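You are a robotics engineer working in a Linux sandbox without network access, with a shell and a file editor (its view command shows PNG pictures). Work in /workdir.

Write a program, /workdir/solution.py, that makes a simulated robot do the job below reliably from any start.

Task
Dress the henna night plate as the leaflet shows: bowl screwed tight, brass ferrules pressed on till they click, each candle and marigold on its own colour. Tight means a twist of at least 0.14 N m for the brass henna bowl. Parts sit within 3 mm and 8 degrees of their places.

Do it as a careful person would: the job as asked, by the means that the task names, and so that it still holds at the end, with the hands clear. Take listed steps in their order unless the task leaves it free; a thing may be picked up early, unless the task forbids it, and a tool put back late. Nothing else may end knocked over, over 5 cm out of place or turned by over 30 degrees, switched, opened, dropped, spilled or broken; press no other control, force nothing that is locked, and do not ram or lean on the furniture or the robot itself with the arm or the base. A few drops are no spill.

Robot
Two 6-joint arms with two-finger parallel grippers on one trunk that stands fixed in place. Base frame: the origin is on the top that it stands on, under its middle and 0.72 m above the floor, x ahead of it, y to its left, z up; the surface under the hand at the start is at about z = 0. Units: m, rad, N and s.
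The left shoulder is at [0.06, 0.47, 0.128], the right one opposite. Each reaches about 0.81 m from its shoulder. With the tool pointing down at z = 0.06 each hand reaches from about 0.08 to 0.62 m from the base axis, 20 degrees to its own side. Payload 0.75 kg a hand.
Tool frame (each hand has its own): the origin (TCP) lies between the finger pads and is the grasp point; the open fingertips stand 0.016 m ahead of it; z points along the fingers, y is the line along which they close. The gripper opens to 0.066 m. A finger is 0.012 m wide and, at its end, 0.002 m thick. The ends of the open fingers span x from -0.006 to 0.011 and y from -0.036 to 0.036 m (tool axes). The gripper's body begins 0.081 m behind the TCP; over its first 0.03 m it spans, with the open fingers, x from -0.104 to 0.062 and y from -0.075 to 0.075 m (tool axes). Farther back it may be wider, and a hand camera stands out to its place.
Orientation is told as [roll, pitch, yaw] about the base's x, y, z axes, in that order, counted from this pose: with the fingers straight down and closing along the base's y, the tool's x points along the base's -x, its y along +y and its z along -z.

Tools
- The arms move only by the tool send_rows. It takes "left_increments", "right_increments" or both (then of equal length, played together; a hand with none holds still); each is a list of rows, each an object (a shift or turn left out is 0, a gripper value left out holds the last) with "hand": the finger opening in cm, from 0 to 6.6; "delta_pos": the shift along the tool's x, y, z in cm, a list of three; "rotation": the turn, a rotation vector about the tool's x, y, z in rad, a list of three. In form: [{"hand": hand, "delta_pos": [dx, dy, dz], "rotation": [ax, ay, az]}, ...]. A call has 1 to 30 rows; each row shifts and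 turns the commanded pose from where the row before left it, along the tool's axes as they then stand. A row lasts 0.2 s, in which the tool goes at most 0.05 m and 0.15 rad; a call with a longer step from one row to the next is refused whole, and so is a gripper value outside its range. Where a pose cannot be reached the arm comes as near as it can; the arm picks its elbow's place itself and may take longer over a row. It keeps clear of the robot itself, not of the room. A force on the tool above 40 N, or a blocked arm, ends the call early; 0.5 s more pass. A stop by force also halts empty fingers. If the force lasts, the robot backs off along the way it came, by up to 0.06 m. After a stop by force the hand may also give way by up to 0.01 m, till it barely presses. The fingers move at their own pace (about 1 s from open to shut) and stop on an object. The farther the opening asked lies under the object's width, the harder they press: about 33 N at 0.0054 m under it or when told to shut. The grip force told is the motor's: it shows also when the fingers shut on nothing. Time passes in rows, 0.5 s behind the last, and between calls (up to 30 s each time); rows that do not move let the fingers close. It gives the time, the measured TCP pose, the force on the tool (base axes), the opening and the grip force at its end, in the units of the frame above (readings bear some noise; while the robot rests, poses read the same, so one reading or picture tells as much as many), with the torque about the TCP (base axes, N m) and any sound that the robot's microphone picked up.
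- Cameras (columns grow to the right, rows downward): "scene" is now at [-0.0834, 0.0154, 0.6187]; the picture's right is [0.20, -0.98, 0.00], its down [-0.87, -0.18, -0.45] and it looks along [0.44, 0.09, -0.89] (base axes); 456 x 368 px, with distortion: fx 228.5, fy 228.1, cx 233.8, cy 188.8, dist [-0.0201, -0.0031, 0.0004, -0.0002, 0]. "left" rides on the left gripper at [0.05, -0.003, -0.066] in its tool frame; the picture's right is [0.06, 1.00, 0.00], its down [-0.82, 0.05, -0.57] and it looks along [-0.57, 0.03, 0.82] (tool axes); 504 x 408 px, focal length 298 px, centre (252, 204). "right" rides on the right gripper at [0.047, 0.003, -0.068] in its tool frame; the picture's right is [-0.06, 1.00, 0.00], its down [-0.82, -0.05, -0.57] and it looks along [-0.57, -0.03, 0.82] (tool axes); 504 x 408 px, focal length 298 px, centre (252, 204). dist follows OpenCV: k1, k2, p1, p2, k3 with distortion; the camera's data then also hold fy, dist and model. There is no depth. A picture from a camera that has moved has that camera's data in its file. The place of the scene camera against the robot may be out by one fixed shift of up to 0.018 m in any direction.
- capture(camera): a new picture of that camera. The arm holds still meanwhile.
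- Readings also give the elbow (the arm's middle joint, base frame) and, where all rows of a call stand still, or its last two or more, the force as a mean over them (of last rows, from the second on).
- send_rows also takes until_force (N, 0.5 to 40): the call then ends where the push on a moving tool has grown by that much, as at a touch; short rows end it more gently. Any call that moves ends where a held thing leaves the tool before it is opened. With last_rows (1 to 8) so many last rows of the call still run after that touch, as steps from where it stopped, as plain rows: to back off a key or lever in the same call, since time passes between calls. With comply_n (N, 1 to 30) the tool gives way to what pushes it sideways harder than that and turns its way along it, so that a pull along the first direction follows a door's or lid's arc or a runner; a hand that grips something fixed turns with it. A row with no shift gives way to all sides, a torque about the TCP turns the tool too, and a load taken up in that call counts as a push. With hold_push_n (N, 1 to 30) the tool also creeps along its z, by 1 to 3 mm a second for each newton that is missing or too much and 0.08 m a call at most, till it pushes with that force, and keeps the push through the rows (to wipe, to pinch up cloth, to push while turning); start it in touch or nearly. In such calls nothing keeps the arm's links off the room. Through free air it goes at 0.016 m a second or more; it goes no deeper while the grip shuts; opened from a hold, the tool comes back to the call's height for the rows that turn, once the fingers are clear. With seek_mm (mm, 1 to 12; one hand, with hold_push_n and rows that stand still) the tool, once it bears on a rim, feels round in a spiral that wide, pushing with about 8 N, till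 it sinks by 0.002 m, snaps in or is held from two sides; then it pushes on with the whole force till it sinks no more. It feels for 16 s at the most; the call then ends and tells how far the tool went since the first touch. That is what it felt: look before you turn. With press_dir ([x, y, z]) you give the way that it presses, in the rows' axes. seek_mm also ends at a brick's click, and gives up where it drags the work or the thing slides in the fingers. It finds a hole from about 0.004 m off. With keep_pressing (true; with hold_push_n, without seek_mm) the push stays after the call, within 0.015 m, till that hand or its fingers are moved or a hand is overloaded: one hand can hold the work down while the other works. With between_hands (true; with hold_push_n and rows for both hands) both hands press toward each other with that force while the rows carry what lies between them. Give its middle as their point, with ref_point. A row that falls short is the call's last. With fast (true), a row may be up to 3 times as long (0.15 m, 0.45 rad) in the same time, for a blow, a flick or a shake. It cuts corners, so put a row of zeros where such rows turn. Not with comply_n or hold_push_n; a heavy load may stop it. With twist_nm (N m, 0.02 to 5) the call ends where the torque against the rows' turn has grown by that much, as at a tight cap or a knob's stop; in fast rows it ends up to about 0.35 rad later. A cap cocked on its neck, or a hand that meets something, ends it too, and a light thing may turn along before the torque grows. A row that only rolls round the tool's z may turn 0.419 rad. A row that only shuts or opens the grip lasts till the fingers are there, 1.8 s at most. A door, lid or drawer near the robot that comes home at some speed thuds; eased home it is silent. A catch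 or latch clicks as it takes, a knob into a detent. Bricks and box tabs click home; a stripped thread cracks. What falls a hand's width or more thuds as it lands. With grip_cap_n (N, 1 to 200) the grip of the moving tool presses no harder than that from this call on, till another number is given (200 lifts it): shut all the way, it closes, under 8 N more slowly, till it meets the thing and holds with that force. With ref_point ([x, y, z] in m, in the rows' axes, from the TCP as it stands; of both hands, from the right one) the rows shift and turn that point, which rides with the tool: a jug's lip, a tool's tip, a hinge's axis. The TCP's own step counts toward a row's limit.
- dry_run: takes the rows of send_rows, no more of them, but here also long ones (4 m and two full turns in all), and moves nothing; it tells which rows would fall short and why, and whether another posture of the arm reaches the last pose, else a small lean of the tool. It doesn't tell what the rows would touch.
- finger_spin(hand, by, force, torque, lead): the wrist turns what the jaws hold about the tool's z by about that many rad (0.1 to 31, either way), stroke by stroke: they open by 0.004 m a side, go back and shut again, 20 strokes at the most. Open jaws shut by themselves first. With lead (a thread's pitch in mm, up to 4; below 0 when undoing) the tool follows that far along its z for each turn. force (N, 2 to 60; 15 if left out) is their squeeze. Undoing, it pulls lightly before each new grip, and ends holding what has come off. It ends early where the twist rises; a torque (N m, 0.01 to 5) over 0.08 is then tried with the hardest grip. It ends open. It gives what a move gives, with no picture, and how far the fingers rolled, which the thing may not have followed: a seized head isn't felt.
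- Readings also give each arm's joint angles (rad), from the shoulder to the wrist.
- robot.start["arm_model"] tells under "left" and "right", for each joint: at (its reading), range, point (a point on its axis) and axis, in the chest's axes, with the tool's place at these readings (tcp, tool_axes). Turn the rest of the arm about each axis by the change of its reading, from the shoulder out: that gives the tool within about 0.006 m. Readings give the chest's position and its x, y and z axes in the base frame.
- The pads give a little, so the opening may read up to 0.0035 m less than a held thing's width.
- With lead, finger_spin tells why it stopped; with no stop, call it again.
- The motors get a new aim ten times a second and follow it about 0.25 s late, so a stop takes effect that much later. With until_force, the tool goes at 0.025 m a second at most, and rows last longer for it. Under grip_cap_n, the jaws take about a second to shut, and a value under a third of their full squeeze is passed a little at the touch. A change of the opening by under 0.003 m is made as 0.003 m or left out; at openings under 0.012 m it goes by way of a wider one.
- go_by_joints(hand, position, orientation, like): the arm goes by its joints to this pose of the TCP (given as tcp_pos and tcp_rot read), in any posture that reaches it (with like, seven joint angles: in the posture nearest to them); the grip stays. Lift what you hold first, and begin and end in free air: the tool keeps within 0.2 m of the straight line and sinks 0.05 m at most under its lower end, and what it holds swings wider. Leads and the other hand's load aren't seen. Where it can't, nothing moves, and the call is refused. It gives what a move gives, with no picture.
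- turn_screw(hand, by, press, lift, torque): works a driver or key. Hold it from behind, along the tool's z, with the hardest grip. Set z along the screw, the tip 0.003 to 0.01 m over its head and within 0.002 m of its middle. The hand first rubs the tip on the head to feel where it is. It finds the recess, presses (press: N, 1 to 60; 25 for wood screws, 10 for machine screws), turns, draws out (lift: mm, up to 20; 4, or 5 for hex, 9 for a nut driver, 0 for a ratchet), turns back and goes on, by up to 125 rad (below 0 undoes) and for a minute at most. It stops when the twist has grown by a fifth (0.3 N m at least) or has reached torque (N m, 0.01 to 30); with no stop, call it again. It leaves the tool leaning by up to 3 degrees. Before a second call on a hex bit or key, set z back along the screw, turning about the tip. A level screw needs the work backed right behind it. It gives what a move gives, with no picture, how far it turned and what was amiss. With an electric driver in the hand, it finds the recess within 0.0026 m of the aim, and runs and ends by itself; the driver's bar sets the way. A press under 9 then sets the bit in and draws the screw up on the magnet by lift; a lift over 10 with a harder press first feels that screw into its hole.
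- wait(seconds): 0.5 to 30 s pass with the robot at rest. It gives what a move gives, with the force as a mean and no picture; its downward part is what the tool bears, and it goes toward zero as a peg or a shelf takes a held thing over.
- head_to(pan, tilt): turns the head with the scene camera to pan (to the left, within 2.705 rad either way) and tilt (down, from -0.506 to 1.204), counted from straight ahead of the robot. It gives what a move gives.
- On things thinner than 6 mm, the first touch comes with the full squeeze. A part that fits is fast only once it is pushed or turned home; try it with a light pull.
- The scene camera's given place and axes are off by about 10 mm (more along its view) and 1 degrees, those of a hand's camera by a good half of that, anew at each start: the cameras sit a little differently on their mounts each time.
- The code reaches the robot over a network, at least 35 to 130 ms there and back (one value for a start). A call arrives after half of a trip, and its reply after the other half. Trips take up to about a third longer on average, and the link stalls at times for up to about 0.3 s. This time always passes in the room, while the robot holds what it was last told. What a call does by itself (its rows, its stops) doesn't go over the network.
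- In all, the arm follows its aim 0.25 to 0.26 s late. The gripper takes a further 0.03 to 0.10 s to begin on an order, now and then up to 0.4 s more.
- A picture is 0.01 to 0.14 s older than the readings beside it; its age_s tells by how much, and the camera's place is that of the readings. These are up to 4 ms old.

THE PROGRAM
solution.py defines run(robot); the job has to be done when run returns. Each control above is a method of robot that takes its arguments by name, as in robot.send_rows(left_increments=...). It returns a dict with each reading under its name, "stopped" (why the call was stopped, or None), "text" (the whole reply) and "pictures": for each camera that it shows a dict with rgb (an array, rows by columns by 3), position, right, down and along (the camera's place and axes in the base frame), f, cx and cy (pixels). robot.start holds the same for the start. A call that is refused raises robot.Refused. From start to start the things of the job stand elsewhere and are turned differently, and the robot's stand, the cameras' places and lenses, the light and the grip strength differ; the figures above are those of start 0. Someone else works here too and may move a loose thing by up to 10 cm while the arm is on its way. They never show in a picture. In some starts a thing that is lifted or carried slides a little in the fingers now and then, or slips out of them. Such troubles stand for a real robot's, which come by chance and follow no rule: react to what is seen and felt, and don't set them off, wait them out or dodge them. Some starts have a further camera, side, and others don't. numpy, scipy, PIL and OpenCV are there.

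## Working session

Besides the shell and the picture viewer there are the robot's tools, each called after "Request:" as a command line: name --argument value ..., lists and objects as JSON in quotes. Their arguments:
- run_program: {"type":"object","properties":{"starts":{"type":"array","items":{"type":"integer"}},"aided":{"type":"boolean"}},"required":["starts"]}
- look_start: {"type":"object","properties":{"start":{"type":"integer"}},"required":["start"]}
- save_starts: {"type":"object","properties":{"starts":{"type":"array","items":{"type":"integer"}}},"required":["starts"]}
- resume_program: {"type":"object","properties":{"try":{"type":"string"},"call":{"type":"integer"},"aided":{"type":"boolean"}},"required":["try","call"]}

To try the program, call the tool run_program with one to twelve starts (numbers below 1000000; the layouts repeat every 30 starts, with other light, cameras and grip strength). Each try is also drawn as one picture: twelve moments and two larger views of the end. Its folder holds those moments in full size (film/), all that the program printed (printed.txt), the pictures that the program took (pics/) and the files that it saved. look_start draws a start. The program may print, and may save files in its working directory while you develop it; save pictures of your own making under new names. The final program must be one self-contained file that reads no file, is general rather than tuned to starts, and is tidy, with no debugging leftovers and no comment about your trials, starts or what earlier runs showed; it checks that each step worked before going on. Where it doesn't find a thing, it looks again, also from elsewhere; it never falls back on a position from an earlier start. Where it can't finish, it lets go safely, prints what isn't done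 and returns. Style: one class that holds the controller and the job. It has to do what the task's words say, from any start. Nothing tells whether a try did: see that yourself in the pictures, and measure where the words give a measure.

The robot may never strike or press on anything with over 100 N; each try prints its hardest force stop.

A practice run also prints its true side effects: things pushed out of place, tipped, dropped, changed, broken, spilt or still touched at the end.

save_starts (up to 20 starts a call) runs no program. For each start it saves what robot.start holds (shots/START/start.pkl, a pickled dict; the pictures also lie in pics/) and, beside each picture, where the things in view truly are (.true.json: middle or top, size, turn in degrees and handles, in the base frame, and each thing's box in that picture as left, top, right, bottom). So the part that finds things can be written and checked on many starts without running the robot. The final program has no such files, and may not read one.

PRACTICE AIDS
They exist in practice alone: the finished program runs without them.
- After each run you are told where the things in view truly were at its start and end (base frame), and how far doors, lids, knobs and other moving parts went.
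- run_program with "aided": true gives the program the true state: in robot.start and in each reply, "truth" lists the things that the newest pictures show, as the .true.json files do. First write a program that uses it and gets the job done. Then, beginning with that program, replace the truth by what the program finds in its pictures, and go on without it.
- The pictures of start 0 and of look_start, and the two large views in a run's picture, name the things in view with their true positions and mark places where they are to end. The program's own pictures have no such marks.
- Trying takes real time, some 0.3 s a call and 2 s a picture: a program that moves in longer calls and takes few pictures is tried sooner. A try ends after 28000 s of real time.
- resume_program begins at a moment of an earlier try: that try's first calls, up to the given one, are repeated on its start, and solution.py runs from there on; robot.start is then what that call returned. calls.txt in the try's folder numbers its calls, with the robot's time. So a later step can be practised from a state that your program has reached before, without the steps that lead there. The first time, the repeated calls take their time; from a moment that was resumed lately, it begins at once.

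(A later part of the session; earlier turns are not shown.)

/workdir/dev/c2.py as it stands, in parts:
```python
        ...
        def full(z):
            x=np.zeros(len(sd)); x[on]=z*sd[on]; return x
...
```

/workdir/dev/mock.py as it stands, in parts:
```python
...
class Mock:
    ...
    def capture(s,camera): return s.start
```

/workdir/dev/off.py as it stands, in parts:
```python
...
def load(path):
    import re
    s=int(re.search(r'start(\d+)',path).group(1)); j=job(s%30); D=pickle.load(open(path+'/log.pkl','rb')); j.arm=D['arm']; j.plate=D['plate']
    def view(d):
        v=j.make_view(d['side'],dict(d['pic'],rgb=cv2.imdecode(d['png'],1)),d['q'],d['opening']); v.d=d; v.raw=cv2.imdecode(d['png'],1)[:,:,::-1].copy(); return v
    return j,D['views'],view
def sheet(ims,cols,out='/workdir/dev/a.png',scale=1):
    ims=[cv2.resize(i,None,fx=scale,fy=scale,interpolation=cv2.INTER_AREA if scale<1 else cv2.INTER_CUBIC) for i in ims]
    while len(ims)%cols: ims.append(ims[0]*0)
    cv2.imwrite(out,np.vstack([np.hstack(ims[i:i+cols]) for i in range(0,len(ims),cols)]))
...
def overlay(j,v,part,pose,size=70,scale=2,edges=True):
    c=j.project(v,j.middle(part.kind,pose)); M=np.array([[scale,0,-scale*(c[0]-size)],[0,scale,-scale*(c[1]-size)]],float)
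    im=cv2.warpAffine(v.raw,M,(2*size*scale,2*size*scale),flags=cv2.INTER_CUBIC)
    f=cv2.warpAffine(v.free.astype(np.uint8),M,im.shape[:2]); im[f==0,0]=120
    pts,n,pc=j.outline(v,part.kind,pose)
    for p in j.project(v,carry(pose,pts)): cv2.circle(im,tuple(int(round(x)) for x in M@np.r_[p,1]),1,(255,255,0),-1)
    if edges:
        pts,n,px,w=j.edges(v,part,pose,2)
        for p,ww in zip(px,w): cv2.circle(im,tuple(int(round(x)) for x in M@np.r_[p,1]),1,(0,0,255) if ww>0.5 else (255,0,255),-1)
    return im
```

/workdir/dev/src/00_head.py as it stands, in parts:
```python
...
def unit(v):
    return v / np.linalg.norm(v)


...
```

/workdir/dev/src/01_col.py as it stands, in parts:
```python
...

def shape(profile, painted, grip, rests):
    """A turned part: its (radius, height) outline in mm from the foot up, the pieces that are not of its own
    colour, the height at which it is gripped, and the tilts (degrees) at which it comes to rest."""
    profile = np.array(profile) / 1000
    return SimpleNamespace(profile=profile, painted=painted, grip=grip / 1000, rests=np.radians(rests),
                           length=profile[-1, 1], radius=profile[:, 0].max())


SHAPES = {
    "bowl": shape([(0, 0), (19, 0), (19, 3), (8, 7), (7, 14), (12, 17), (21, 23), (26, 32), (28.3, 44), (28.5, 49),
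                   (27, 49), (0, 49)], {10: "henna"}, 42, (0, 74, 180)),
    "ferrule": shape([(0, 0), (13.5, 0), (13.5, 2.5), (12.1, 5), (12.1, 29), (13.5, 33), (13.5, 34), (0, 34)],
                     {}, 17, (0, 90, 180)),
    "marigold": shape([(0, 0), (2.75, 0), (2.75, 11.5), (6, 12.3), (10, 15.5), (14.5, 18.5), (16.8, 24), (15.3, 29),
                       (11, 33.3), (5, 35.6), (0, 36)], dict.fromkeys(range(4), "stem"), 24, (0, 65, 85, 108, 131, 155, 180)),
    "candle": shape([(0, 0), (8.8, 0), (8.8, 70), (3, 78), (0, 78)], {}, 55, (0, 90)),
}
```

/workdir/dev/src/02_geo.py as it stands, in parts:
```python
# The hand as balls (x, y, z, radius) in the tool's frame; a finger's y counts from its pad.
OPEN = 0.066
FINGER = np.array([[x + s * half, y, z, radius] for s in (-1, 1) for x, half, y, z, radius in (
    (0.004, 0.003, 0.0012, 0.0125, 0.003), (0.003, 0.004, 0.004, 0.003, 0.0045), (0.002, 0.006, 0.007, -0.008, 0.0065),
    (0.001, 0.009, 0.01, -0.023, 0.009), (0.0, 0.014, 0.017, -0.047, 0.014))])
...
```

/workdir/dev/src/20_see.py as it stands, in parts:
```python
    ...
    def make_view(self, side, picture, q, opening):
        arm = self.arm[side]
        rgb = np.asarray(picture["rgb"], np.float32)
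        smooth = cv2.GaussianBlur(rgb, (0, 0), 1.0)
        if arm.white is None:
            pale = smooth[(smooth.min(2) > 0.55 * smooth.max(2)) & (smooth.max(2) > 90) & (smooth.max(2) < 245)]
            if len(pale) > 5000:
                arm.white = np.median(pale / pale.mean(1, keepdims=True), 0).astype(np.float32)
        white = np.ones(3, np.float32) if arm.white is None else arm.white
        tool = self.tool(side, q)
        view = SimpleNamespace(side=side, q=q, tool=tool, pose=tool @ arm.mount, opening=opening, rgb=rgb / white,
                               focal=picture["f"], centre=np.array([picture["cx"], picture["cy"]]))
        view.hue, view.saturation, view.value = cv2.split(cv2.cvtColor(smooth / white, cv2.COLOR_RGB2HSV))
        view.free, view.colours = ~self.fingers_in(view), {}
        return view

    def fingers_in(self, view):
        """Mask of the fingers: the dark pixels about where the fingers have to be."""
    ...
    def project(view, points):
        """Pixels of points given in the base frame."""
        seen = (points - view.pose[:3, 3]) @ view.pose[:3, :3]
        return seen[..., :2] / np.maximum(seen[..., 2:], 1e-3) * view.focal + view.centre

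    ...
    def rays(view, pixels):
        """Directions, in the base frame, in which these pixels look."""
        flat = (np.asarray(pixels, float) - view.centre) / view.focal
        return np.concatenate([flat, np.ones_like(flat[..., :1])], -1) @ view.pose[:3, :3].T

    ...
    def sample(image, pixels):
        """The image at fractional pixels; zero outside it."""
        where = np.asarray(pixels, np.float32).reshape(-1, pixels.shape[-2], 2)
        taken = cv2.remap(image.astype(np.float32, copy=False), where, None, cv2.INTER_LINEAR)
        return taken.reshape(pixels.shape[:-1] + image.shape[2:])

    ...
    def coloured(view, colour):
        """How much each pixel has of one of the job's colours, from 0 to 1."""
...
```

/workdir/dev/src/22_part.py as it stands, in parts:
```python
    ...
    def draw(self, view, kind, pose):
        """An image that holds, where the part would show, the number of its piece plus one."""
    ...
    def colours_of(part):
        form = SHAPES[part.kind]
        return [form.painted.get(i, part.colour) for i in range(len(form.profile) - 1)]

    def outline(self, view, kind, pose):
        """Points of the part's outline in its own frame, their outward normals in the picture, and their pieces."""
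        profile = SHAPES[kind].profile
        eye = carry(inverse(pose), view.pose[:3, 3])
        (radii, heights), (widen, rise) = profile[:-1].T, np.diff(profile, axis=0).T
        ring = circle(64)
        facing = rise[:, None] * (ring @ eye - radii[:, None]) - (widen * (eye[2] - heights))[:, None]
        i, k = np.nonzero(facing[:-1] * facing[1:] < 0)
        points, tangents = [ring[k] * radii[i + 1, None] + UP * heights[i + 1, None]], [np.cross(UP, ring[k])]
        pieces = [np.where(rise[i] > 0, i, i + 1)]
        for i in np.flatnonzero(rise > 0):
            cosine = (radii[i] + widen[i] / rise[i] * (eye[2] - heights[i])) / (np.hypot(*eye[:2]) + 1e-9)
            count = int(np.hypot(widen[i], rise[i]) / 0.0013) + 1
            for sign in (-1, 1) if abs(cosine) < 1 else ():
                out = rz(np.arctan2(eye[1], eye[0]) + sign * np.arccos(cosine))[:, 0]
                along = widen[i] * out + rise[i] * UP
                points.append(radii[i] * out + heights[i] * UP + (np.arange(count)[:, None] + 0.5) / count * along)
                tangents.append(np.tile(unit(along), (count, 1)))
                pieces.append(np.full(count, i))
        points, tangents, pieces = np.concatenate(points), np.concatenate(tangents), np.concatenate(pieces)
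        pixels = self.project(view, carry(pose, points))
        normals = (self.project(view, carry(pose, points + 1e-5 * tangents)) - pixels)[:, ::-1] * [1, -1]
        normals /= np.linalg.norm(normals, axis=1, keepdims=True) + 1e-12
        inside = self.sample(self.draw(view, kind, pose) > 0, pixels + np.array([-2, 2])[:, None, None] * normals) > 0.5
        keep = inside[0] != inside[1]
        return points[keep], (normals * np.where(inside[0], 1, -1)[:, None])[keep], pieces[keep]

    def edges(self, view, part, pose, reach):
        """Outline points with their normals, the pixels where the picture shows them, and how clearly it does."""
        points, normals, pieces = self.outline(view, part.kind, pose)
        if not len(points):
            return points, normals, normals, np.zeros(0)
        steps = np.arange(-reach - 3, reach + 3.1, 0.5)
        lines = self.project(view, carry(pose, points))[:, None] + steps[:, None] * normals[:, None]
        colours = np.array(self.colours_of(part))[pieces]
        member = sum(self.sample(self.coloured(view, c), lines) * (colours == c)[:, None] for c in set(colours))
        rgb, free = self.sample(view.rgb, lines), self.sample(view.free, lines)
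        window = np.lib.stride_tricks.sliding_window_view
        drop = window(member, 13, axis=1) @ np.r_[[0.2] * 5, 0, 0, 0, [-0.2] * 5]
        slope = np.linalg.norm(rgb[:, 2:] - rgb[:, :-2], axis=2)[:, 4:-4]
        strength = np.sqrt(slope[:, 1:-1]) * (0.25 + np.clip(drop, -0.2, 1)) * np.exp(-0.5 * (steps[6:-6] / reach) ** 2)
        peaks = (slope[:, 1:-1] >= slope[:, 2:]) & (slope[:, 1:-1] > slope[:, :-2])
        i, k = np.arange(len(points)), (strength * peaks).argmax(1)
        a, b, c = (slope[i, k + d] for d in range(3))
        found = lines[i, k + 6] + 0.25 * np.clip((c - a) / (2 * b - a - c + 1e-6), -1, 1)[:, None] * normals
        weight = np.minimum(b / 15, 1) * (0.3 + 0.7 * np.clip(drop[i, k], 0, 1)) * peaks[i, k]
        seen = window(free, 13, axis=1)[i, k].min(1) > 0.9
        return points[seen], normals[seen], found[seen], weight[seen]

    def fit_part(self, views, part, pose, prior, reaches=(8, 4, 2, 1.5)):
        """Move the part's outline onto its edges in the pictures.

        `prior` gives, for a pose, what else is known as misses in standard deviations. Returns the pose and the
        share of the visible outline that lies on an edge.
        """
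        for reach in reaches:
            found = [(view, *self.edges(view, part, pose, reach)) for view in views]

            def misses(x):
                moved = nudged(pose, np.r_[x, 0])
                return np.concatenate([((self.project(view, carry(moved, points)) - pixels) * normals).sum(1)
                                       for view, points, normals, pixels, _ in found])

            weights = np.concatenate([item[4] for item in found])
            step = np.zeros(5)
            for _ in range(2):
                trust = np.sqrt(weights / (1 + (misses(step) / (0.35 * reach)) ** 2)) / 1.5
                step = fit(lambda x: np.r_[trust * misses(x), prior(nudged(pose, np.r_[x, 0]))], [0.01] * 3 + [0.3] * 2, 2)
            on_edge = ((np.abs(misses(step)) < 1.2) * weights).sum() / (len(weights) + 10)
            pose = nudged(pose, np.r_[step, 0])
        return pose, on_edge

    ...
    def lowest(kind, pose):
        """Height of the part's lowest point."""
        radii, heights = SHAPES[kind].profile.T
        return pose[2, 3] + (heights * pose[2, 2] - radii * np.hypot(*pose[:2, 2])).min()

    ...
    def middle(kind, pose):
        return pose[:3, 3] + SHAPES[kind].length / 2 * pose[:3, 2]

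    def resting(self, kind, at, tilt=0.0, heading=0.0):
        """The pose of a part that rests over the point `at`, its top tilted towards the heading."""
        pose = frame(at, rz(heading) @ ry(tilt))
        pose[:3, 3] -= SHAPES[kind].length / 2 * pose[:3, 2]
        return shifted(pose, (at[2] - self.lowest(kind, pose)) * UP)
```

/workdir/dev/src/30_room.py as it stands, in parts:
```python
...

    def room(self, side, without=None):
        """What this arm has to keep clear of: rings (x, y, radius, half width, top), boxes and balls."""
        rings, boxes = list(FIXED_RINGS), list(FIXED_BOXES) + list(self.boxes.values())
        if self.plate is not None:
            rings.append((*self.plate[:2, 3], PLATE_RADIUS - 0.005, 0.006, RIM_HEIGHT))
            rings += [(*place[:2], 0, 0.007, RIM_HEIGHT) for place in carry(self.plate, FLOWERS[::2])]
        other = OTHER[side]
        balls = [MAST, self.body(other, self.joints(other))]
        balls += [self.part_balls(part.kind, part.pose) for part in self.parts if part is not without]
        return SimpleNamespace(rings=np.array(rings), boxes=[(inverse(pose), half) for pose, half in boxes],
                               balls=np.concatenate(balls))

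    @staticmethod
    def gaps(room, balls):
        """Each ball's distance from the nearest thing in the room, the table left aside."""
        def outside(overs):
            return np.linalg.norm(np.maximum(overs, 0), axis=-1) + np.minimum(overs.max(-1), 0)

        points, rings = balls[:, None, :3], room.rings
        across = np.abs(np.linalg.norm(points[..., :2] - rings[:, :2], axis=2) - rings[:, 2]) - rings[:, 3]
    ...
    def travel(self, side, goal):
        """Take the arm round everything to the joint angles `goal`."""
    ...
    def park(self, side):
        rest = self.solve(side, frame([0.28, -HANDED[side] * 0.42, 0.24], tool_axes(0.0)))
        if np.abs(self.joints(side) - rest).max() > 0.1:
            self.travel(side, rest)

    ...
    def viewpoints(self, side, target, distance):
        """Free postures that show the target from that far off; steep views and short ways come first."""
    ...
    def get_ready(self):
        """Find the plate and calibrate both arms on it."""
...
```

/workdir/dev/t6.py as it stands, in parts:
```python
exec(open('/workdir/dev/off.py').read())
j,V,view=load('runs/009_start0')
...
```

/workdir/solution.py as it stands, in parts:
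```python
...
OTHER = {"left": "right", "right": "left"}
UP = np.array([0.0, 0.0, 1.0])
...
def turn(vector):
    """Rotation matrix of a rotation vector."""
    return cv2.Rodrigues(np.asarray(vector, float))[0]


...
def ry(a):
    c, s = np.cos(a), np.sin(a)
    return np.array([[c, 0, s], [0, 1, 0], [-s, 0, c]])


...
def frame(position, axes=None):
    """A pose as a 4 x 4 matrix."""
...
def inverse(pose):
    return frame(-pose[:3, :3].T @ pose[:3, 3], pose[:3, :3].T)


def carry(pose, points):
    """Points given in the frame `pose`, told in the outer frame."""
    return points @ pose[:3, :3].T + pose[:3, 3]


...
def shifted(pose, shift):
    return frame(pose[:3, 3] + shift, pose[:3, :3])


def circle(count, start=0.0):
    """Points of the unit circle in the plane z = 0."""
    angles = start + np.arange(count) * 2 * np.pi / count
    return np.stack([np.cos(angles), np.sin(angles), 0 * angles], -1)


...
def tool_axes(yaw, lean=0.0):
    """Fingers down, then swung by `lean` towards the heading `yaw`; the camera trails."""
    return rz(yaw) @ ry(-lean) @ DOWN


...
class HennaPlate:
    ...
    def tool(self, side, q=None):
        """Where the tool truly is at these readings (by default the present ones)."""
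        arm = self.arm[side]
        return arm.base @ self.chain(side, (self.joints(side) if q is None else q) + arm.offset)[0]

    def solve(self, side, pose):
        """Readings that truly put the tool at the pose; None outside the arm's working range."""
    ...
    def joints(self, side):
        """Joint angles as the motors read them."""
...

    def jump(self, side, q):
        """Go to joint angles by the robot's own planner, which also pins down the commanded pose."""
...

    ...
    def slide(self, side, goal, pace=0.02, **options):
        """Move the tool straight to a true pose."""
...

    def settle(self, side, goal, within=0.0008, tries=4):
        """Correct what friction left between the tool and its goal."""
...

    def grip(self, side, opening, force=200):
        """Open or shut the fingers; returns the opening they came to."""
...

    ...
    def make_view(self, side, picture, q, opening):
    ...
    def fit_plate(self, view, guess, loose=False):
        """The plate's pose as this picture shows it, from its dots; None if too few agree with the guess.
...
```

View /workdir/dev/a.png

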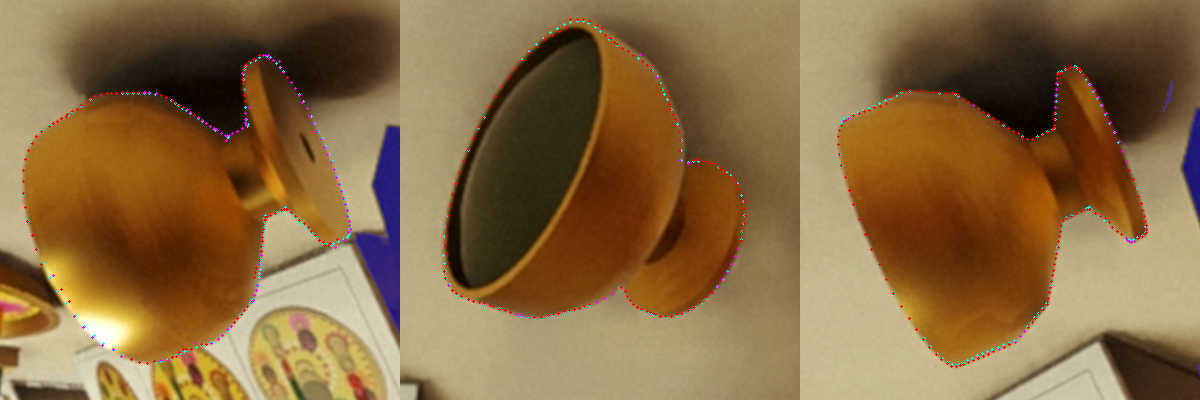

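```bash
cd /workdir; python3 - <<'E'
p='dev/src/01_col.py'; s=open(p).read()
a=s.index('SHAPES = {')
s=s[:a]+'''SHAPES = {
    "bowl": shape([(0, 0), (18.7, 0), (18.8, 3.1), (9, 8), (9, 14), (23.6, 23.9), (28.2, 32.6), (28.4, 45.8), (27, 45.8),
                   (0, 45.8)], {8: "henna"}, 39, (0, 74, 170)),
    "ferrule": shape([(0, 0), (13.8, 0), (13.7, 1.5), (12.35, 5), (12.35, 30), (13.8, 33.9), (0, 33.9)], {}, 17, (0, 90, 180)),
    "marigold": shape([(0, 0), (2.7, 0), (2.8, 11.2), (7.3, 14.2), (10.4, 16.9), (16, 20.6), (16.6, 25.4), (14.6, 30.2),
                       (9.8, 33.8), (4.9, 35.4), (0, 35.4)], dict.fromkeys(range(4), "stem"), 24, (0, 65, 85, 108, 131, 155, 180)),
    "candle": shape([(0, 0), (8.7, 0), (8.7, 69.7), (3.1, 78.3), (0, 78.3)], {}, 55, (0, 90)),
}
'''
open(p,'w').write(s)
p='dev/src/02_geo.py'; s=open(p).read()
s=s.replace('OPEN = 0.066\n','OPEN = 0.066\nPINCH = np.array([0.003, 0.0, 0.007])\n')
open(p,'w').write(s)
p='dev/src/30_room.py'; s=open(p).read()
s=s.replace('''    def room(self, side''','''    @staticmethod
    def part_balls(kind, pose):
        """Balls that fill a part."""
        balls = np.array(PART_BALLS[kind]) / 1000
        return np.c_[carry(pose, balls[:, :3]), balls[:, 3]]

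    def room(self, side''')
s=s.replace("for part in self.parts if part is not without]","for part in self.parts\n                  if part is not without and part is not self.arm[side].held]")
open(p,'w').write(s)
p='dev/src/01_col.py'; s=open(p).read()
s+='''PART_BALLS = {"bowl": [(0, 0, 8, 10)] + [(*(15 * p[:2]), 37, 15) for p in circle(8)] + [(*(14 * p[:2]), 4, 6) for p in circle(6)],
              "ferrule": [(0, 0, 17, 13)] + [(*(7.5 * p[:2]), z, 7.5) for p in circle(6) for z in (6, 28)],
              "marigold": [(0, 0, 3, 3.5), (0, 0, 10, 4)] + [(*(7 * p[:2]), 25, 10.5) for p in circle(6)],
              "candle": [(0, 0, z, 9.5) for z in (8, 20, 32, 44, 56, 68, 76)]}
'''
open(p,'w').write(s)
E
cat > dev/dbg.py <<'E'

import pickle, time, traceback
np.set_printoptions(precision=4, suppress=True, linewidth=200)
RESUME=None
class Dbg(HennaPlate):
    """development wrapper: logs pictures and calls"""
    def __init__(s,robot):
        s.views=[]; s.tag=''; s.out=open('dbg.txt','w'); s.ncall=0; s.truth=robot.start.get('truth'); s.things={}
        if RESUME:
            import base64,zlib
            s.__dict__.update(pickle.loads(zlib.decompress(base64.b64decode(RESUME)))); s.robot=robot
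        else: super().__init__(robot)
    def checkpoint(s,name=''):
        d={k:v for k,v in s.__dict__.items() if k not in('views','out','robot','surveyed')}; d['reply']={k:v for k,v in s.reply.items() if k not in('pictures',)}
        pickle.dump(d,open('ck%d.pkl'%s.ncall,'wb')); s.say('CHECKPOINT',name)
    def say(s,*a): print('#%d t%.0f'%(s.ncall,s.reply['t']),*a,file=s.out,flush=True)
    def call(s,name,**k):
        s.ncall+=1; r=super().call(name,**k)
        extra=[l for l in r['text'].split('\n') if not l.startswith(('t:','left_','right_','chest','head','left joints','right joints','stops so far'))]
        if extra: s.say('TEXT',name,extra)
        return r
    def look(s,side):
        s.ncall+=1; r=s.robot.capture(camera=side); p=r['pictures'][side]; s.truth=r.get('truth')
        a=s.arm[side]
        s.views.append(dict(n=s.ncall,tag=s.tag,side=side,pic={k:p[k] for k in('f','cx','cy')},png=cv2.imencode('.png',np.asarray(p['rgb']))[1],q=s.joints(side),opening=s.reply[side+'_opening'],truth=s.truth,other=s.joints(OTHER[side]),held=None if a.held is None else (a.held.kind,a.held.colour,a.held.in_hand.copy()),plate=s.plate,parts=[(x.kind,x.colour,x.pose.copy()) for x in s.parts]))
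        v=s.make_view(side,p,s.joints(side),s.reply[side+'_opening']); v.n=s.ncall; return v
    def dump(s):
        for a in s.arm.values(): a.held=None
        pickle.dump(dict(views=s.views,arm=s.arm,plate=s.plate),open('log.pkl','wb'))
    def state(s,side,tag=''):
        T=s.tool(side); r=s.reply; h=s.arm[side].held
        s.say(tag,side[0],np.round(1000*T[:3,3],1) if h is None else 'foot '+str(np.round(1000*(T@h.in_hand)[:3,3],1)),'roll %.2f'%s.joints(side)[5],'F',r[side+'_force'],'M',r[side+'_moment'],'op',r[side+'_opening'],r[side+'_grasp_force'],(r['stopped'] or '')[:40])
    def true(s,name,near):
        c=[t for t in s.truth or [] if name in t['name']]
        if not c: return None
        t=min(c,key=lambda t:np.linalg.norm(np.array(t['centre'])-near[:3])); return t['centre'],t['yaw'],t['tilt']
def guarded(f):
    def run(robot):
        j=Dbg(robot)
        try: f(j)
        except Exception: j.say(traceback.format_exc()); print('EXC',traceback.format_exc()[-300:])
        finally: j.dump()
    return run
E
cat > dev/mk.sh <<'E'
#!/bin/bash
# mk.sh experiment.py [checkpoint.pkl] : head + class + experiment
cd /workdir; cat dev/src/0*.py dev/src/1*.py dev/src/[2-8]*.py dev/dbg.py $1 2>/dev/null > solution.py
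if [ -n "$2" ]; then python3 -c "import base64,zlib;print('RESUME=%r'%base64.b64encode(zlib.compress(open('$2','rb').read())))" >> solution.py; fi
python3 -c "import ast;ast.parse(open('solution.py').read())"
E
cat > dev/x.py <<'E'

# experiment helpers
def P(k,c,pose): return SimpleNamespace(kind=k,colour=c,pose=pose,in_hand=None)
def locate(j,s,part):
    m=j.middle(part.kind,part.pose); vs=[]
    for k in range(2):
        qs=j.viewpoints(s,m,0.18)
        if vs: qs=[q for q in qs if np.linalg.norm((j.tool(s,q)@j.arm[s].mount)[:3,3]-vs[0].pose[:3,3])>0.1] or qs
        j.travel(s,qs[0]); j.tag='loc'; vs.append(j.look(s))
    part.pose,q=j.fit_part(vs,part,part.pose,lambda p:[j.lowest(part.kind,p)/0.002],(14,8,4,2,1.5))
    j.say('located',part.kind,j.middle(part.kind,part.pose),part.pose[:3,2],round(q,2),'low %.4f'%j.lowest(part.kind,part.pose),j.true(part.kind,m))
def grasp(j,part,yaw,lean,grip=None):
    axes=tool_axes(yaw,lean); point=part.pose[:3,3]+(grip or SHAPES[part.kind].grip)*part.pose[:3,2]
    return frame(point-axes@PINCH,axes)
def inhand(j,s,tag='hand'):
    part=j.arm[s].held; j.tag=tag; v=j.look(s); old=part.in_hand
    pose,q=j.fit_part([v],part,v.tool@old,lambda p:np.r_[((inverse(v.tool)@p)[:3,3]-old[:3,3])/0.003,((inverse(v.tool)@p)[:3,2]-old[:3,2])/0.1],(14,8,4,2,1.5))
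    part.in_hand=inverse(v.tool)@pose; part.pose=pose; g=np.array([0,0,SHAPES[part.kind].grip])
    j.say(tag,'grip pt',np.round(1000*carry(part.in_hand,g),1),'axis',np.round(part.in_hand[:3,2],3),'q %.2f'%q,'mid',np.round(j.middle(part.kind,pose),4),j.true(part.kind,pose[:3,3])); return v
def pick(j,s,part,yaw,lean,force=200,grip=None,opening=OPEN):
    j.grip(s,opening)
    T=grasp(j,part,yaw,lean,grip); pre=shifted(T,-0.05*T[:3,2]); j.travel(s,j.solve(s,pre)); j.tag='pre'; v=j.look(s)
    old=part.pose; part.pose,q=j.fit_part([v],part,old,lambda p:np.r_[(p[:3,3]-old[:3,3])/0.001,(p[:3,2]-old[:3,2])/0.02],(8,4,2,1.5)); j.say('pre',np.round(1000*(part.pose[:3,3]-old[:3,3]),1),round(q,2))
    T=grasp(j,part,yaw,lean,grip); j.slide(s,T,0.012); j.settle(s,T); j.state(s,'at')
    j.grip(s,0,force); j.state(s,'shut'); part.in_hand=inverse(j.tool(s))@part.pose; j.arm[s].held=part
    inhand(j,s,'gripped'); j.slide(s,shifted(j.tool(s),0.05*UP),0.012); inhand(j,s,'lifted')
def tool_for(j,s,point,axes=None,axis=UP):
    h=j.arm[s].held.in_hand; axes=j.tool(s)[:3,:3] if axes is None else axes
    for _ in range(3): axes=turn(np.cross(axes@h[:3,2],axis))@axes
    return frame(point-axes@h[:3,3],axes)
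def over(j,s,place,height,yaw,lean):
    T=tool_for(j,s,carry(j.plate,place)+(height+0.02)*UP,tool_axes(yaw,lean)); j.travel(s,j.solve(s,T))
    for k in range(2):
        v=inhand(j,s,'over'); pl=j.fit_plate(v,j.plate)
        if pl is not None: j.say('plate',np.round(1000*(pl[:3,3]-j.plate[:3,3]),1),v.dots); j.plate=pl
        T=tool_for(j,s,carry(j.plate,place)+height*UP); j.slide(s,T,0.01); j.settle(s,T,0.0004)
    j.state(s,'over'); j.say('want',np.round(1000*carry(j.plate,place),1))
def descend(j,s,place,z0,z1,step=0.002,off=(0,0,0)):
    for z in np.arange(z0,z1-1e-6,-step):
        j.slide(s,tool_for(j,s,carry(j.plate,place)+z*UP+off),0.01); j.state(s,'z%.0f'%(z*1000))
def raw(j,s,rows,**k):
    j.call('send_rows',**{s+'_increments':rows},**k); j.state(s,'raw')
def resync(j,s): j.jump(s,j.joints(s))
E
cat > dev/e7.py <<'E'
@guarded
def run(j):
    j.get_ready(); j.say('ready',j.plate[:3,3]); j.park('right')
    j.boxes['table']=(frame([0.415,-0.225,0]),np.array([0.055,0.055,0.02]))
    j.boxes['block']=(frame([0.27,0.27,0]),np.array([0.055,0.055,0.02]))
    j.boxes['leaflet']=(frame([0.517,0.03,0],ry(0.49))@frame([0.03,0,0.15]),np.array([0.03,0.21,0.15]))
    j.parts=[P('bowl','brass',j.resting('bowl',[0.436,0.3,0]))]+[P('marigold',c,j.resting('marigold',[x,y,0])) for c,x,y in(('pink',.362,.215),('orange',.186,.328),('pink',.282,.38),('orange',.037,.093))]
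    j.parts+=[P('ferrule','brass',j.resting('ferrule',[x,y,0],1.57,h)) for x,y,h in((.14,-.101,-2.36),(.315,-.163,-1.7),(.577,-.223,3.0),(.046,-.083,-2.0))]
    j.parts+=[P('candle',c,j.resting('candle',[x,y,0])) for c,x in(('red',.386),('green',.446)) for y in(-.194,-.254)]
    j.checkpoint('ready')
    s='left'; b=j.parts[0]; locate(j,s,b); pick(j,s,b,-0.4,0.0,20)
    over(j,s,np.zeros(3),0.022,-1.0,0.0); j.checkpoint('over')
    descend(j,s,np.zeros(3),0.02,0.002); inhand(j,s,'down'); j.checkpoint('down')
E
cat dev/x.py dev/e7.py > /tmp/e.py; dev/mk.sh /tmp/e.py
```

```text
(no output)
```

Request:
run_program --starts '[0]' --aided true

```text
start 0: the program ran to its end; ended at 91 s after 55 calls; force stops 0; side effects: none; picture: runs/011_start0/film.png
truly, at the start (base frame, m): henna night plate middle [0.331, 0.043, 0.011], turned -94.0 degrees; candle middle [0.385, -0.195, 0.039], turned 180.0 degrees; plastic marigold middle [0.036, 0.092, 0.018], turned -154.0 degrees; candle middle [0.445, -0.195, 0.039], turned 180.0 degrees; plastic marigold middle [0.361, 0.214, 0.018], turned 175.0 degrees; candle middle [0.385, -0.255, 0.039], turned 180.0 degrees; plastic marigold middle [0.185, 0.327, 0.018], turned 64.0 degrees; candle middle [0.445, -0.255, 0.039], turned 180.0 degrees; plastic marigold middle [0.281, 0.379, 0.018], turned 12.0 degrees; brass henna bowl middle [0.435, 0.299, 0.025], turned 15.0 degrees; candle ferrule middle [0.139, -0.102, 0.013], turned -135.0 degrees; candle ferrule middle [0.576, -0.224, 0.013], turned 172.0 degrees; candle ferrule middle [0.314, -0.164, 0.013], turned -8.0 degrees; candle ferrule middle [0.045, -0.084, 0.013], turned 168.0 degrees; leaflet middle [0.613, 0.029, 0.133], turned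 -91.0 degrees; lac bangle middle [0.32, -0.445, 0.006], turned -90.0 degrees
truly, at the end (base frame, m): henna night plate middle [0.331, 0.043, 0.011], turned -94.0 degrees; candle middle [0.385, -0.195, 0.039], turned 180.0 degrees; plastic marigold middle [0.036, 0.092, 0.018], turned -154.0 degrees; candle middle [0.445, -0.195, 0.039], turned 180.0 degrees; plastic marigold middle [0.361, 0.214, 0.018], turned 175.0 degrees; candle middle [0.385, -0.255, 0.039], turned 180.0 degrees; plastic marigold middle [0.185, 0.327, 0.018], turned 64.0 degrees; candle middle [0.445, -0.255, 0.039], turned 180.0 degrees; plastic marigold middle [0.281, 0.379, 0.018], turned 12.0 degrees; brass henna bowl middle [0.367, 0.066, 0.029], turned 0.0 degrees; candle ferrule middle [0.139, -0.102, 0.013], turned -135.0 degrees; candle ferrule middle [0.576, -0.224, 0.013], turned 172.0 degrees; candle ferrule middle [0.314, -0.164, 0.013], turned -8.0 degrees; candle ferrule middle [0.045, -0.084, 0.013], turned 168.0 degrees; leaflet middle [0.613, 0.029, 0.133], turned -91.0 degrees; lac bangle middle [0.32, -0.445, 0.006], turned -90.0 degrees
EXC T))
                                                                               ~~~~~~~~^^^^^^^^^^^^^^^^
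  File "solution.py", line 746, in travel
    raise Trouble(stopped)
<run_path>.Trouble: stopped in row 9 (left hand): the held thing left the tool; the commanded pose is now the measured one
```

```bash
cd /workdir; cat runs/011_start0/dbg.txt | cut -c1-230 | head -14; cat > dev/sv.py <<'E'
# sv.py run n1 n2 ... : show logged views (with held / nearest part overlay)
exec(open('/workdir/dev/off.py').read())
j,V,view=load('/workdir/runs/'+sys.argv[1]); a=sys.argv[2:]; ims=[]
sc=float(a.pop(0)[1:]) if a and a[0][0]=='s' else 0.75
if len(a)==1 and '-' in a[0]: lo,hi=map(int,a[0].split('-')); a=[d['n'] for d in V if lo<=d['n']<=hi]
for n in a:
    k=[i for i,d in enumerate(V) if d['n']==int(n)][0]; d=V[k]; v=view(d); im=v.raw.copy()
    todo=[(kind,pose,(255,255,0)) for kind,c,pose in d.get('parts',[]) if not(d['held'] and d['held'][0]==kind and np.linalg.norm(pose[:3,3]-v.tool[:3,3])<0.3)]
    if d['held']: todo.append((d['held'][0],v.tool@d['held'][2],(0,255,0)))
    for kind,pose,col in todo:
        if (pose[:3,3]-v.pose[:3,3])@v.pose[:3,2]>0.04:
            try: pts=j.outline(v,kind,pose)[0]
            except Exception: continue
            for p in j.project(v,carry(pose,pts)).round().astype(int):
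                if 0<=p[0]<504 and 0<=p[1]<408: im[p[1],p[0]]=col
    im=im[::-1,::-1].copy(); cv2.putText(im,f"{n} {d['side'][0]} {d['tag']}",(4,400),0,0.6,(0,0,255),2); ims.append(im)
sheet(ims,min(len(ims),int(1600/504/sc)),scale=sc)
E
python3 dev/sv.py 011_start0 s0.7 42-60
```

```text
#41 t65 ready [0.3326 0.0448 0.004 ]
#42 t69 CHECKPOINT ready
#46 t76 located bowl [0.4367 0.3011 0.0192] [-0.0152 -0.0102  0.9998] 0.46 low -0.0040 ([0.435, 0.299, 0.025], 15.0, 0)
#49 t82 pre [ 0.7  0.3 -0.2] 0.52
#50 t84 at l [439.9 300.1  42.4] roll 0.02 F [1.3, 0.0, 2.4] M [0.16, 0.18, -0.08] op 0.0661 0.2 
#51 t85 shut l [439.9 299.2  41.8] roll 0.02 F [1.0, 0.0, 4.5] M [0.1, 0.22, -0.05] op 0.0554 17.9 
#52 t85 gripped grip pt [2.  1.4 4.4] axis [ 0.015  0.055 -0.998] q 0.55 mid [0.4385 0.3003 0.0213] ([0.435, 0.299, 0.025], 15.0, 0)
#54 t88 lifted grip pt [2.9 0.4 3.6] axis [ 0.025  0.007 -1.   ] q 0.61 mid [0.437  0.3007 0.0716] ([0.435, 0.299, 0.074], 15.0, 0)
#55 t91 TEXT send_rows ['stopped in row 9 (left hand): the held thing left the tool; the commanded pose is now the measured one']
#55 t91 Traceback (most recent call last):
  File "solution.py", line 854, in run
    try: f(j)
         ~^^^
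  File "solution.py", line 912, in run
```

View /workdir/dev/a.png

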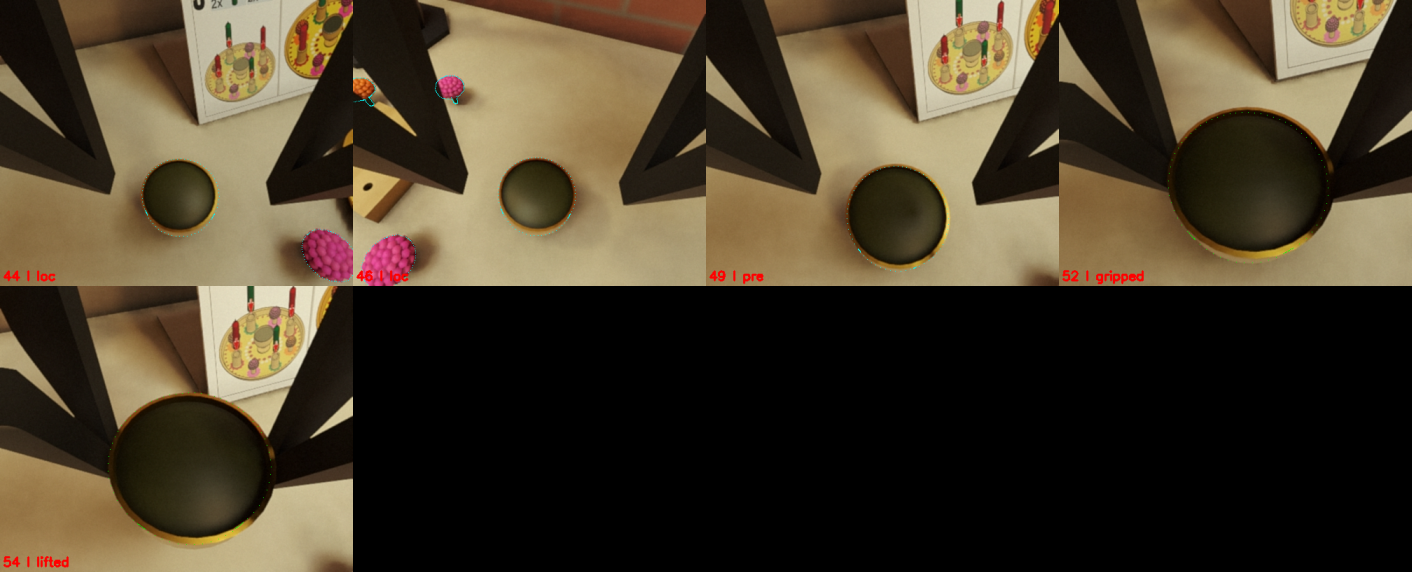

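```bash
cd /workdir; python3 - <<'E'
p='dev/src/22_part.py'; s=open(p).read()
s=s.replace('''        points, normals, pieces = self.outline(view, part.kind, pose)
''','''        points, normals = self.outline(view, part.kind, pose)
''')
s=s.replace('''        colours = np.array(self.colours_of(part))[pieces]
        member = sum(self.sample(self.coloured(view, c), lines) * (colours == c)[:, None] for c in set(colours))
''','''        member = sum(self.sample(self.coloured(view, colour), lines) for colour in set(self.colours_of(part)))
''')
s=s.replace('''        pieces = [np.where(rise[i] > 0, i, i + 1)]
''','').replace('''                pieces.append(np.full(count, i))
''','').replace("points, tangents, pieces = np.concatenate(points), np.concatenate(tangents), np.concatenate(pieces)","points, tangents = np.concatenate(points), np.concatenate(tangents)").replace("[:, None])[keep], pieces[keep]","[:, None])[keep]").replace('in its own frame, their outward normals in the picture, and their pieces.','in its own frame, and their outward normals in the picture.')
open(p,'w').write(s)
E
sed -i 's/pts,n,pc=j.outline/pts,n=j.outline/' dev/off.py
cat > dev/t5.py <<'E'
exec(open('/workdir/dev/off.py').read())
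j,V,view=load('runs/011_start0')
part=SimpleNamespace(kind='bowl',colour='brass'); ims=[]
pose=j.resting('bowl',[0.436,0.3,0])
for ns in ((44,46),(49,),(52,)):
    vs=[view(d) for d in V if d['n'] in ns]
    pose,q=j.fit_part(vs,part,pose,lambda p:[],(14,8,4,2,1.5)); print(pose[:3,3],pose[:3,2],q)
    ims+=[overlay(j,v,part,pose,75 if ns[0]<50 else 150,2 if ns[0]<50 else 1) for v in vs]
sheet(ims,4,scale=1.3)
E
python3 dev/t5.py
```

```text
[ 0.4398  0.3    -0.0039] [-0.0977  0.0258  0.9949] 0.37543009557506574
[ 0.4417  0.303  -0.0034] [-0.1021 -0.0364  0.9941] 0.7014609785138474
[ 0.4406  0.2989 -0.0021] [-0.0685  0.0415  0.9968] 0.5688701887605485
```

View /workdir/dev/a.png

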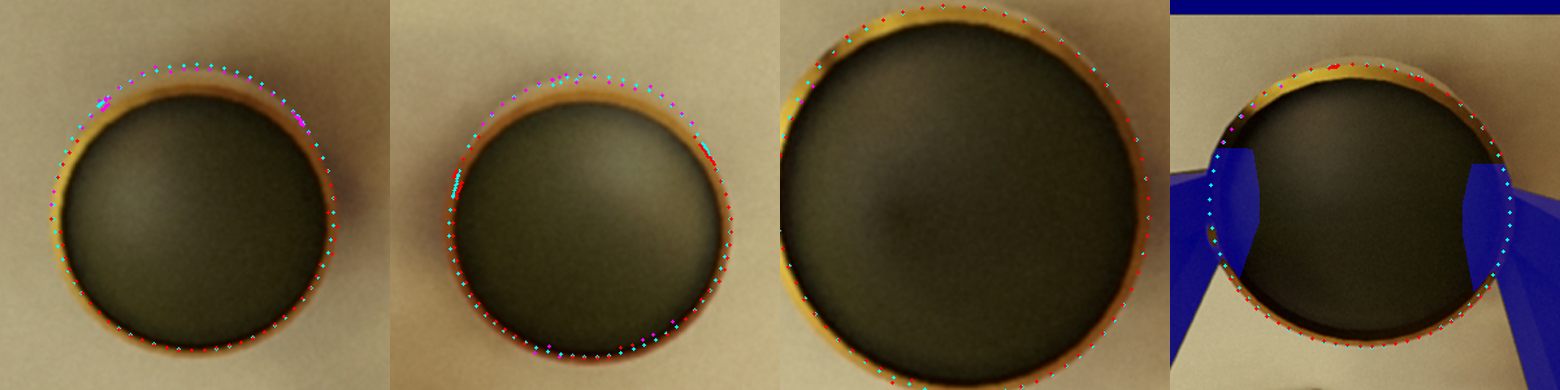

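```bash
cd /workdir; python3 - <<'E'
p='dev/src/22_part.py'; s=open(p).read()
a=s.index('        pixels = self.project(view, carry(pose, points))\n        normals = (self'); b=s.index('    def fit_part')
s=s[:a]+'''        pixels = self.project(view, carry(pose, points))
        normals = (self.project(view, carry(pose, points + 1e-5 * tangents)) - pixels)[:, ::-1] * [1, -1]
        normals /= np.linalg.norm(normals, axis=1, keepdims=True) + 1e-12
        inside = self.sample(self.draw(view, kind, pose) > 0, pixels + np.array([-2, 2])[:, None, None] * normals) > 0.5
        keep = inside[0] != inside[1]
        return points[keep], (normals * np.where(inside[0], 1, -1)[:, None])[keep]

    def mouth(self, view, kind, pose):
        """Like `outline`, for the dark opening in the end that faces the camera; also how squarely it faces it."""
        eye, form = carry(inverse(pose), view.pose[:3, 3]), SHAPES[kind]
        top = bool(eye[2] > form.length / 2)
        facing = unit(eye - top * form.length * UP)[2] * (1 if top else -1)
        radius = form.mouths[top]
        ring = circle(int(radius / 0.0004) + 12)[:None if radius and facing > 0.2 else 0]
        points = radius * ring + top * form.length * UP
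        pixels = self.project(view, carry(pose, points))
        normals = (np.roll(pixels, -1, 0) - np.roll(pixels, 1, 0))[:, ::-1] * [1, -1]
        return points, normals / (np.linalg.norm(normals, axis=1, keepdims=True) + 1e-12), facing if top else 0.0

    def edges(self, view, pose, points, normals, inside, reach):
        """Search along the normals for where the image `inside` falls off.

        Returns the points that are in sight, their normals, the pixels found and how clear each edge is.
        """
        if not len(points):
            return points, normals, normals, np.zeros(0)
        steps = np.arange(-reach - 3, reach + 3.1, 0.5)
        lines = self.project(view, carry(pose, points))[:, None] + steps[:, None] * normals[:, None]
        rgb, window = self.sample(view.rgb, lines), np.lib.stride_tricks.sliding_window_view
        drop = window(self.sample(inside, lines), 13, axis=1) @ np.r_[[0.2] * 5, 0, 0, 0, [-0.2] * 5]
        slope = np.linalg.norm(rgb[:, 2:] - rgb[:, :-2], axis=2)[:, 4:-4]
        strength = np.sqrt(slope[:, 1:-1]) * (0.25 + np.clip(drop, -0.24, 1)) * np.exp(-0.5 * (steps[6:-6] / reach) ** 2)
        peaks = (slope[:, 1:-1] >= slope[:, 2:]) & (slope[:, 1:-1] > slope[:, :-2])
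        i, k = np.arange(len(points)), (strength * peaks).argmax(1)
        a, b, c = (slope[i, k + d] for d in range(3))
        found = lines[i, k + 6] + 0.25 * np.clip((c - a) / (2 * b - a - c + 1e-6), -1, 1)[:, None] * normals
        clear = np.minimum(b / 15, 1) * np.clip(0.3 + 0.9 * drop[i, k], 0, 1) * peaks[i, k]
        seen = window(self.sample(view.free, lines), 13, axis=1)[i, k].min(1) > 0.9
        return points[seen], normals[seen], found[seen], clear[seen]

    def part_edges(self, view, part, pose, reach):
        """The edges of a part's mouth and outline. From above, the bowl's wall mirrors the table and shows none."""
        points, normals, facing = self.mouth(view, part.kind, pose)
        found = [self.edges(view, pose, points, normals, view.dark, reach)]
        if part.kind != "bowl" or facing < 0.75:
            inside = sum(self.coloured(view, colour) for colour in set(self.colours_of(part)) - {"henna"})
            found.append(self.edges(view, pose, *self.outline(view, part.kind, pose), inside, reach))
        return [np.concatenate(columns) for columns in zip(*found)]

'''+s[b:]
s=s.replace("*self.edges(view, part, pose, reach))","*self.part_edges(view, part, pose, reach))")
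s=s.replace('''        return points, normals / (np.linalg.norm(normals, axis=1, keepdims=True) + 1e-12), facing if top else 0.0
''','''        normals *= np.sign(np.sum(normals * (pixels - self.project(view, carry(pose, top * form.length * UP)))))
        return points, normals / (np.linalg.norm(normals, axis=1, keepdims=True) + 1e-12), facing if top else 0.0
''')
open(p,'w').write(s)
p='dev/src/20_see.py'; s=open(p).read()
s=s.replace("        view.free, view.colours = ~self.fingers_in(view), {}","        view.free, view.dark, view.colours = ~self.fingers_in(view), -1.5 * np.log(view.value + 5), {}")
open(p,'w').write(s)
p='dev/src/01_col.py'; s=open(p).read()
s=s.replace('def shape(profile, painted, grip, rests):','def shape(profile, painted, mouths, grip, rests):').replace('painted=painted, grip','painted=painted, mouths=np.array(mouths) / 1000, grip')
s=s.replace('colour, the height at which','colour, the radii of the holes in its foot and top, the height at which')
s=s.replace('{8: "henna"}, 39','{8: "henna"}, (0, 26.5), 39').replace('{}, 17,','{}, (3.5, 9.3), 17,').replace('"stem"), 24,','"stem"), (0, 0), 24,').replace('{}, 55,','{}, (0, 0), 55,')
open(p,'w').write(s)
E
sed -i 's/j.edges(v,part,pose,2)/j.part_edges(v,part,pose,2)/' dev/off.py
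cat >> dev/t5.py <<'E'
def radii(vs,part,pose):
    for v in vs:
        pts,n,f=j.mouth(v,part.kind,pose); pts,n,px,w=j.edges(v,pose,pts,n,v.dark,4)
        if len(pts):
            T=inverse(pose); eye=carry(T,v.pose[:3,3]); d=j.rays(v,px)@T[:3,:3].T; h=eye+d*(pts[0,2]-eye[2])/d[:,2:]
            print('  mouth',pts[0,2],np.round(1000*np.percentile(np.hypot(h[:,0],h[:,1])[w>0.3],[20,50,80]),2),w.mean().round(2))
j,V,view=load('runs/009_start0')
P=lambda k,c:SimpleNamespace(kind=k,colour=c)
for part,idx,pose in ((P('ferrule','brass'),(24,25,26,27,28),j.resting('ferrule',[0.14,-0.101,0],1.57,-2.36)),(P('bowl','brass'),(33,34,35),j.resting('bowl',[0.439,0.297,0],1.32,-2.13))):
    vs=[view(V[i]) for i in idx]
    pose,q=j.fit_part(vs,part,pose,lambda p:[],(16,12,8,4,2,1.5)); radii(vs,part,pose)
E
python3 dev/t5.py
```

```text
Traceback (most recent call last):
  File "/workdir/dev/t5.py", line 7, in <module>
    pose,q=j.fit_part(vs,part,pose,lambda p:[],(14,8,4,2,1.5)); print(pose[:3,3],pose[:3,2],q)
           ~~~~~~~~~~^^^^^^^^^^^^^^^^^^^^^^^^^^^^^^^^^^^^^^^^^
  File "<string>", line 638, in fit_part
  File "<string>", line 624, in part_edges
  File "<string>", line 594, in mouth
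TypeError: only length-1 arrays can be converted to Python scalars
```

View /workdir/dev/a.png

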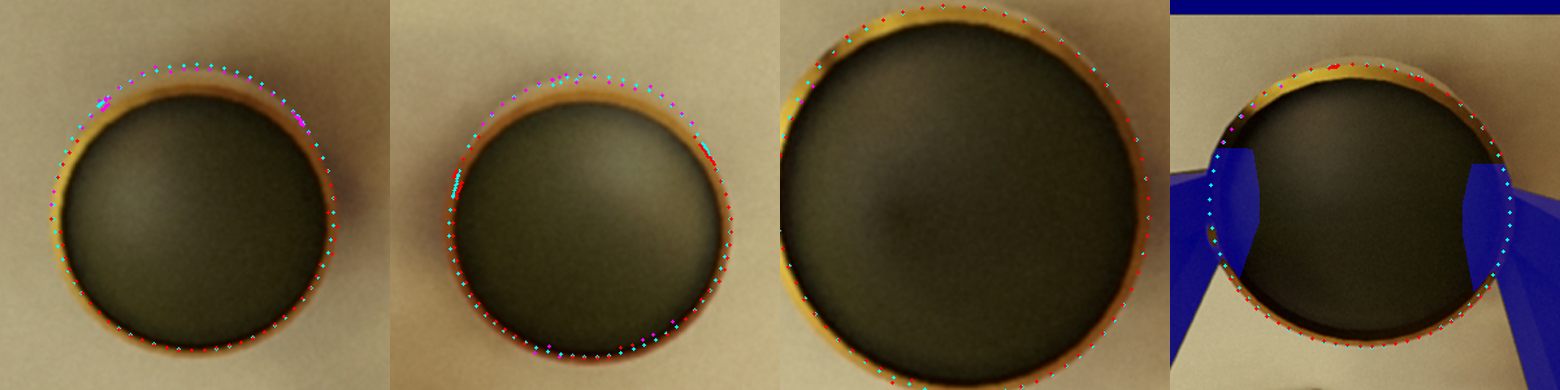

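```bash
cd /workdir; sed -i 's/top = bool(eye\[2\]/top = int(eye[2]/' dev/src/22_part.py; python3 dev/t5.py
```

```text
[0.4363 0.3028 0.0004] [-0.0006 -0.0489  0.9988] 0.8493975903614458
[0.4363 0.3012 0.0006] [0.0032 0.0035 1.    ] 0.8863636363636364
[0.4364 0.3011 0.0007] [ 0.0081 -0.0015  1.    ] 0.8174835835254073
  mouth 0.0339 [ 8.19  8.98 10.31] 0.9
  mouth 0.0339 [ 6.81  8.53 10.  ] 0.99
  mouth 0.0 [3.2  3.65 3.94] 0.99
  mouth 0.0458 [26.52 26.9  27.65] 1.0
```

```bash
cd /workdir; cat >> dev/t5.py <<'E'
    if part.kind=='ferrule': print(pose[:3,2],j.middle('ferrule',pose)); ims=ims[:0]+[overlay(j,v,part,pose,70,3) for v in (vs[0],vs[1],vs[4])]
sheet(ims,3)
E
python3 dev/t5.py
```

```text
[0.4363 0.3028 0.0004] [-0.0006 -0.0489  0.9988] 0.8493975903614458
[0.4363 0.3012 0.0006] [0.0032 0.0035 1.    ] 0.8863636363636364
[0.4364 0.3011 0.0007] [ 0.0081 -0.0015  1.    ] 0.8174835835254073
  mouth 0.0339 [ 8.19  8.98 10.31] 0.9
  mouth 0.0339 [ 6.81  8.53 10.  ] 0.99
  mouth 0.0 [3.2  3.65 3.94] 0.99
[-0.7092 -0.7049 -0.0096] [ 0.1408 -0.0997  0.0135]
  mouth 0.0458 [26.52 26.9  27.65] 1.0
```

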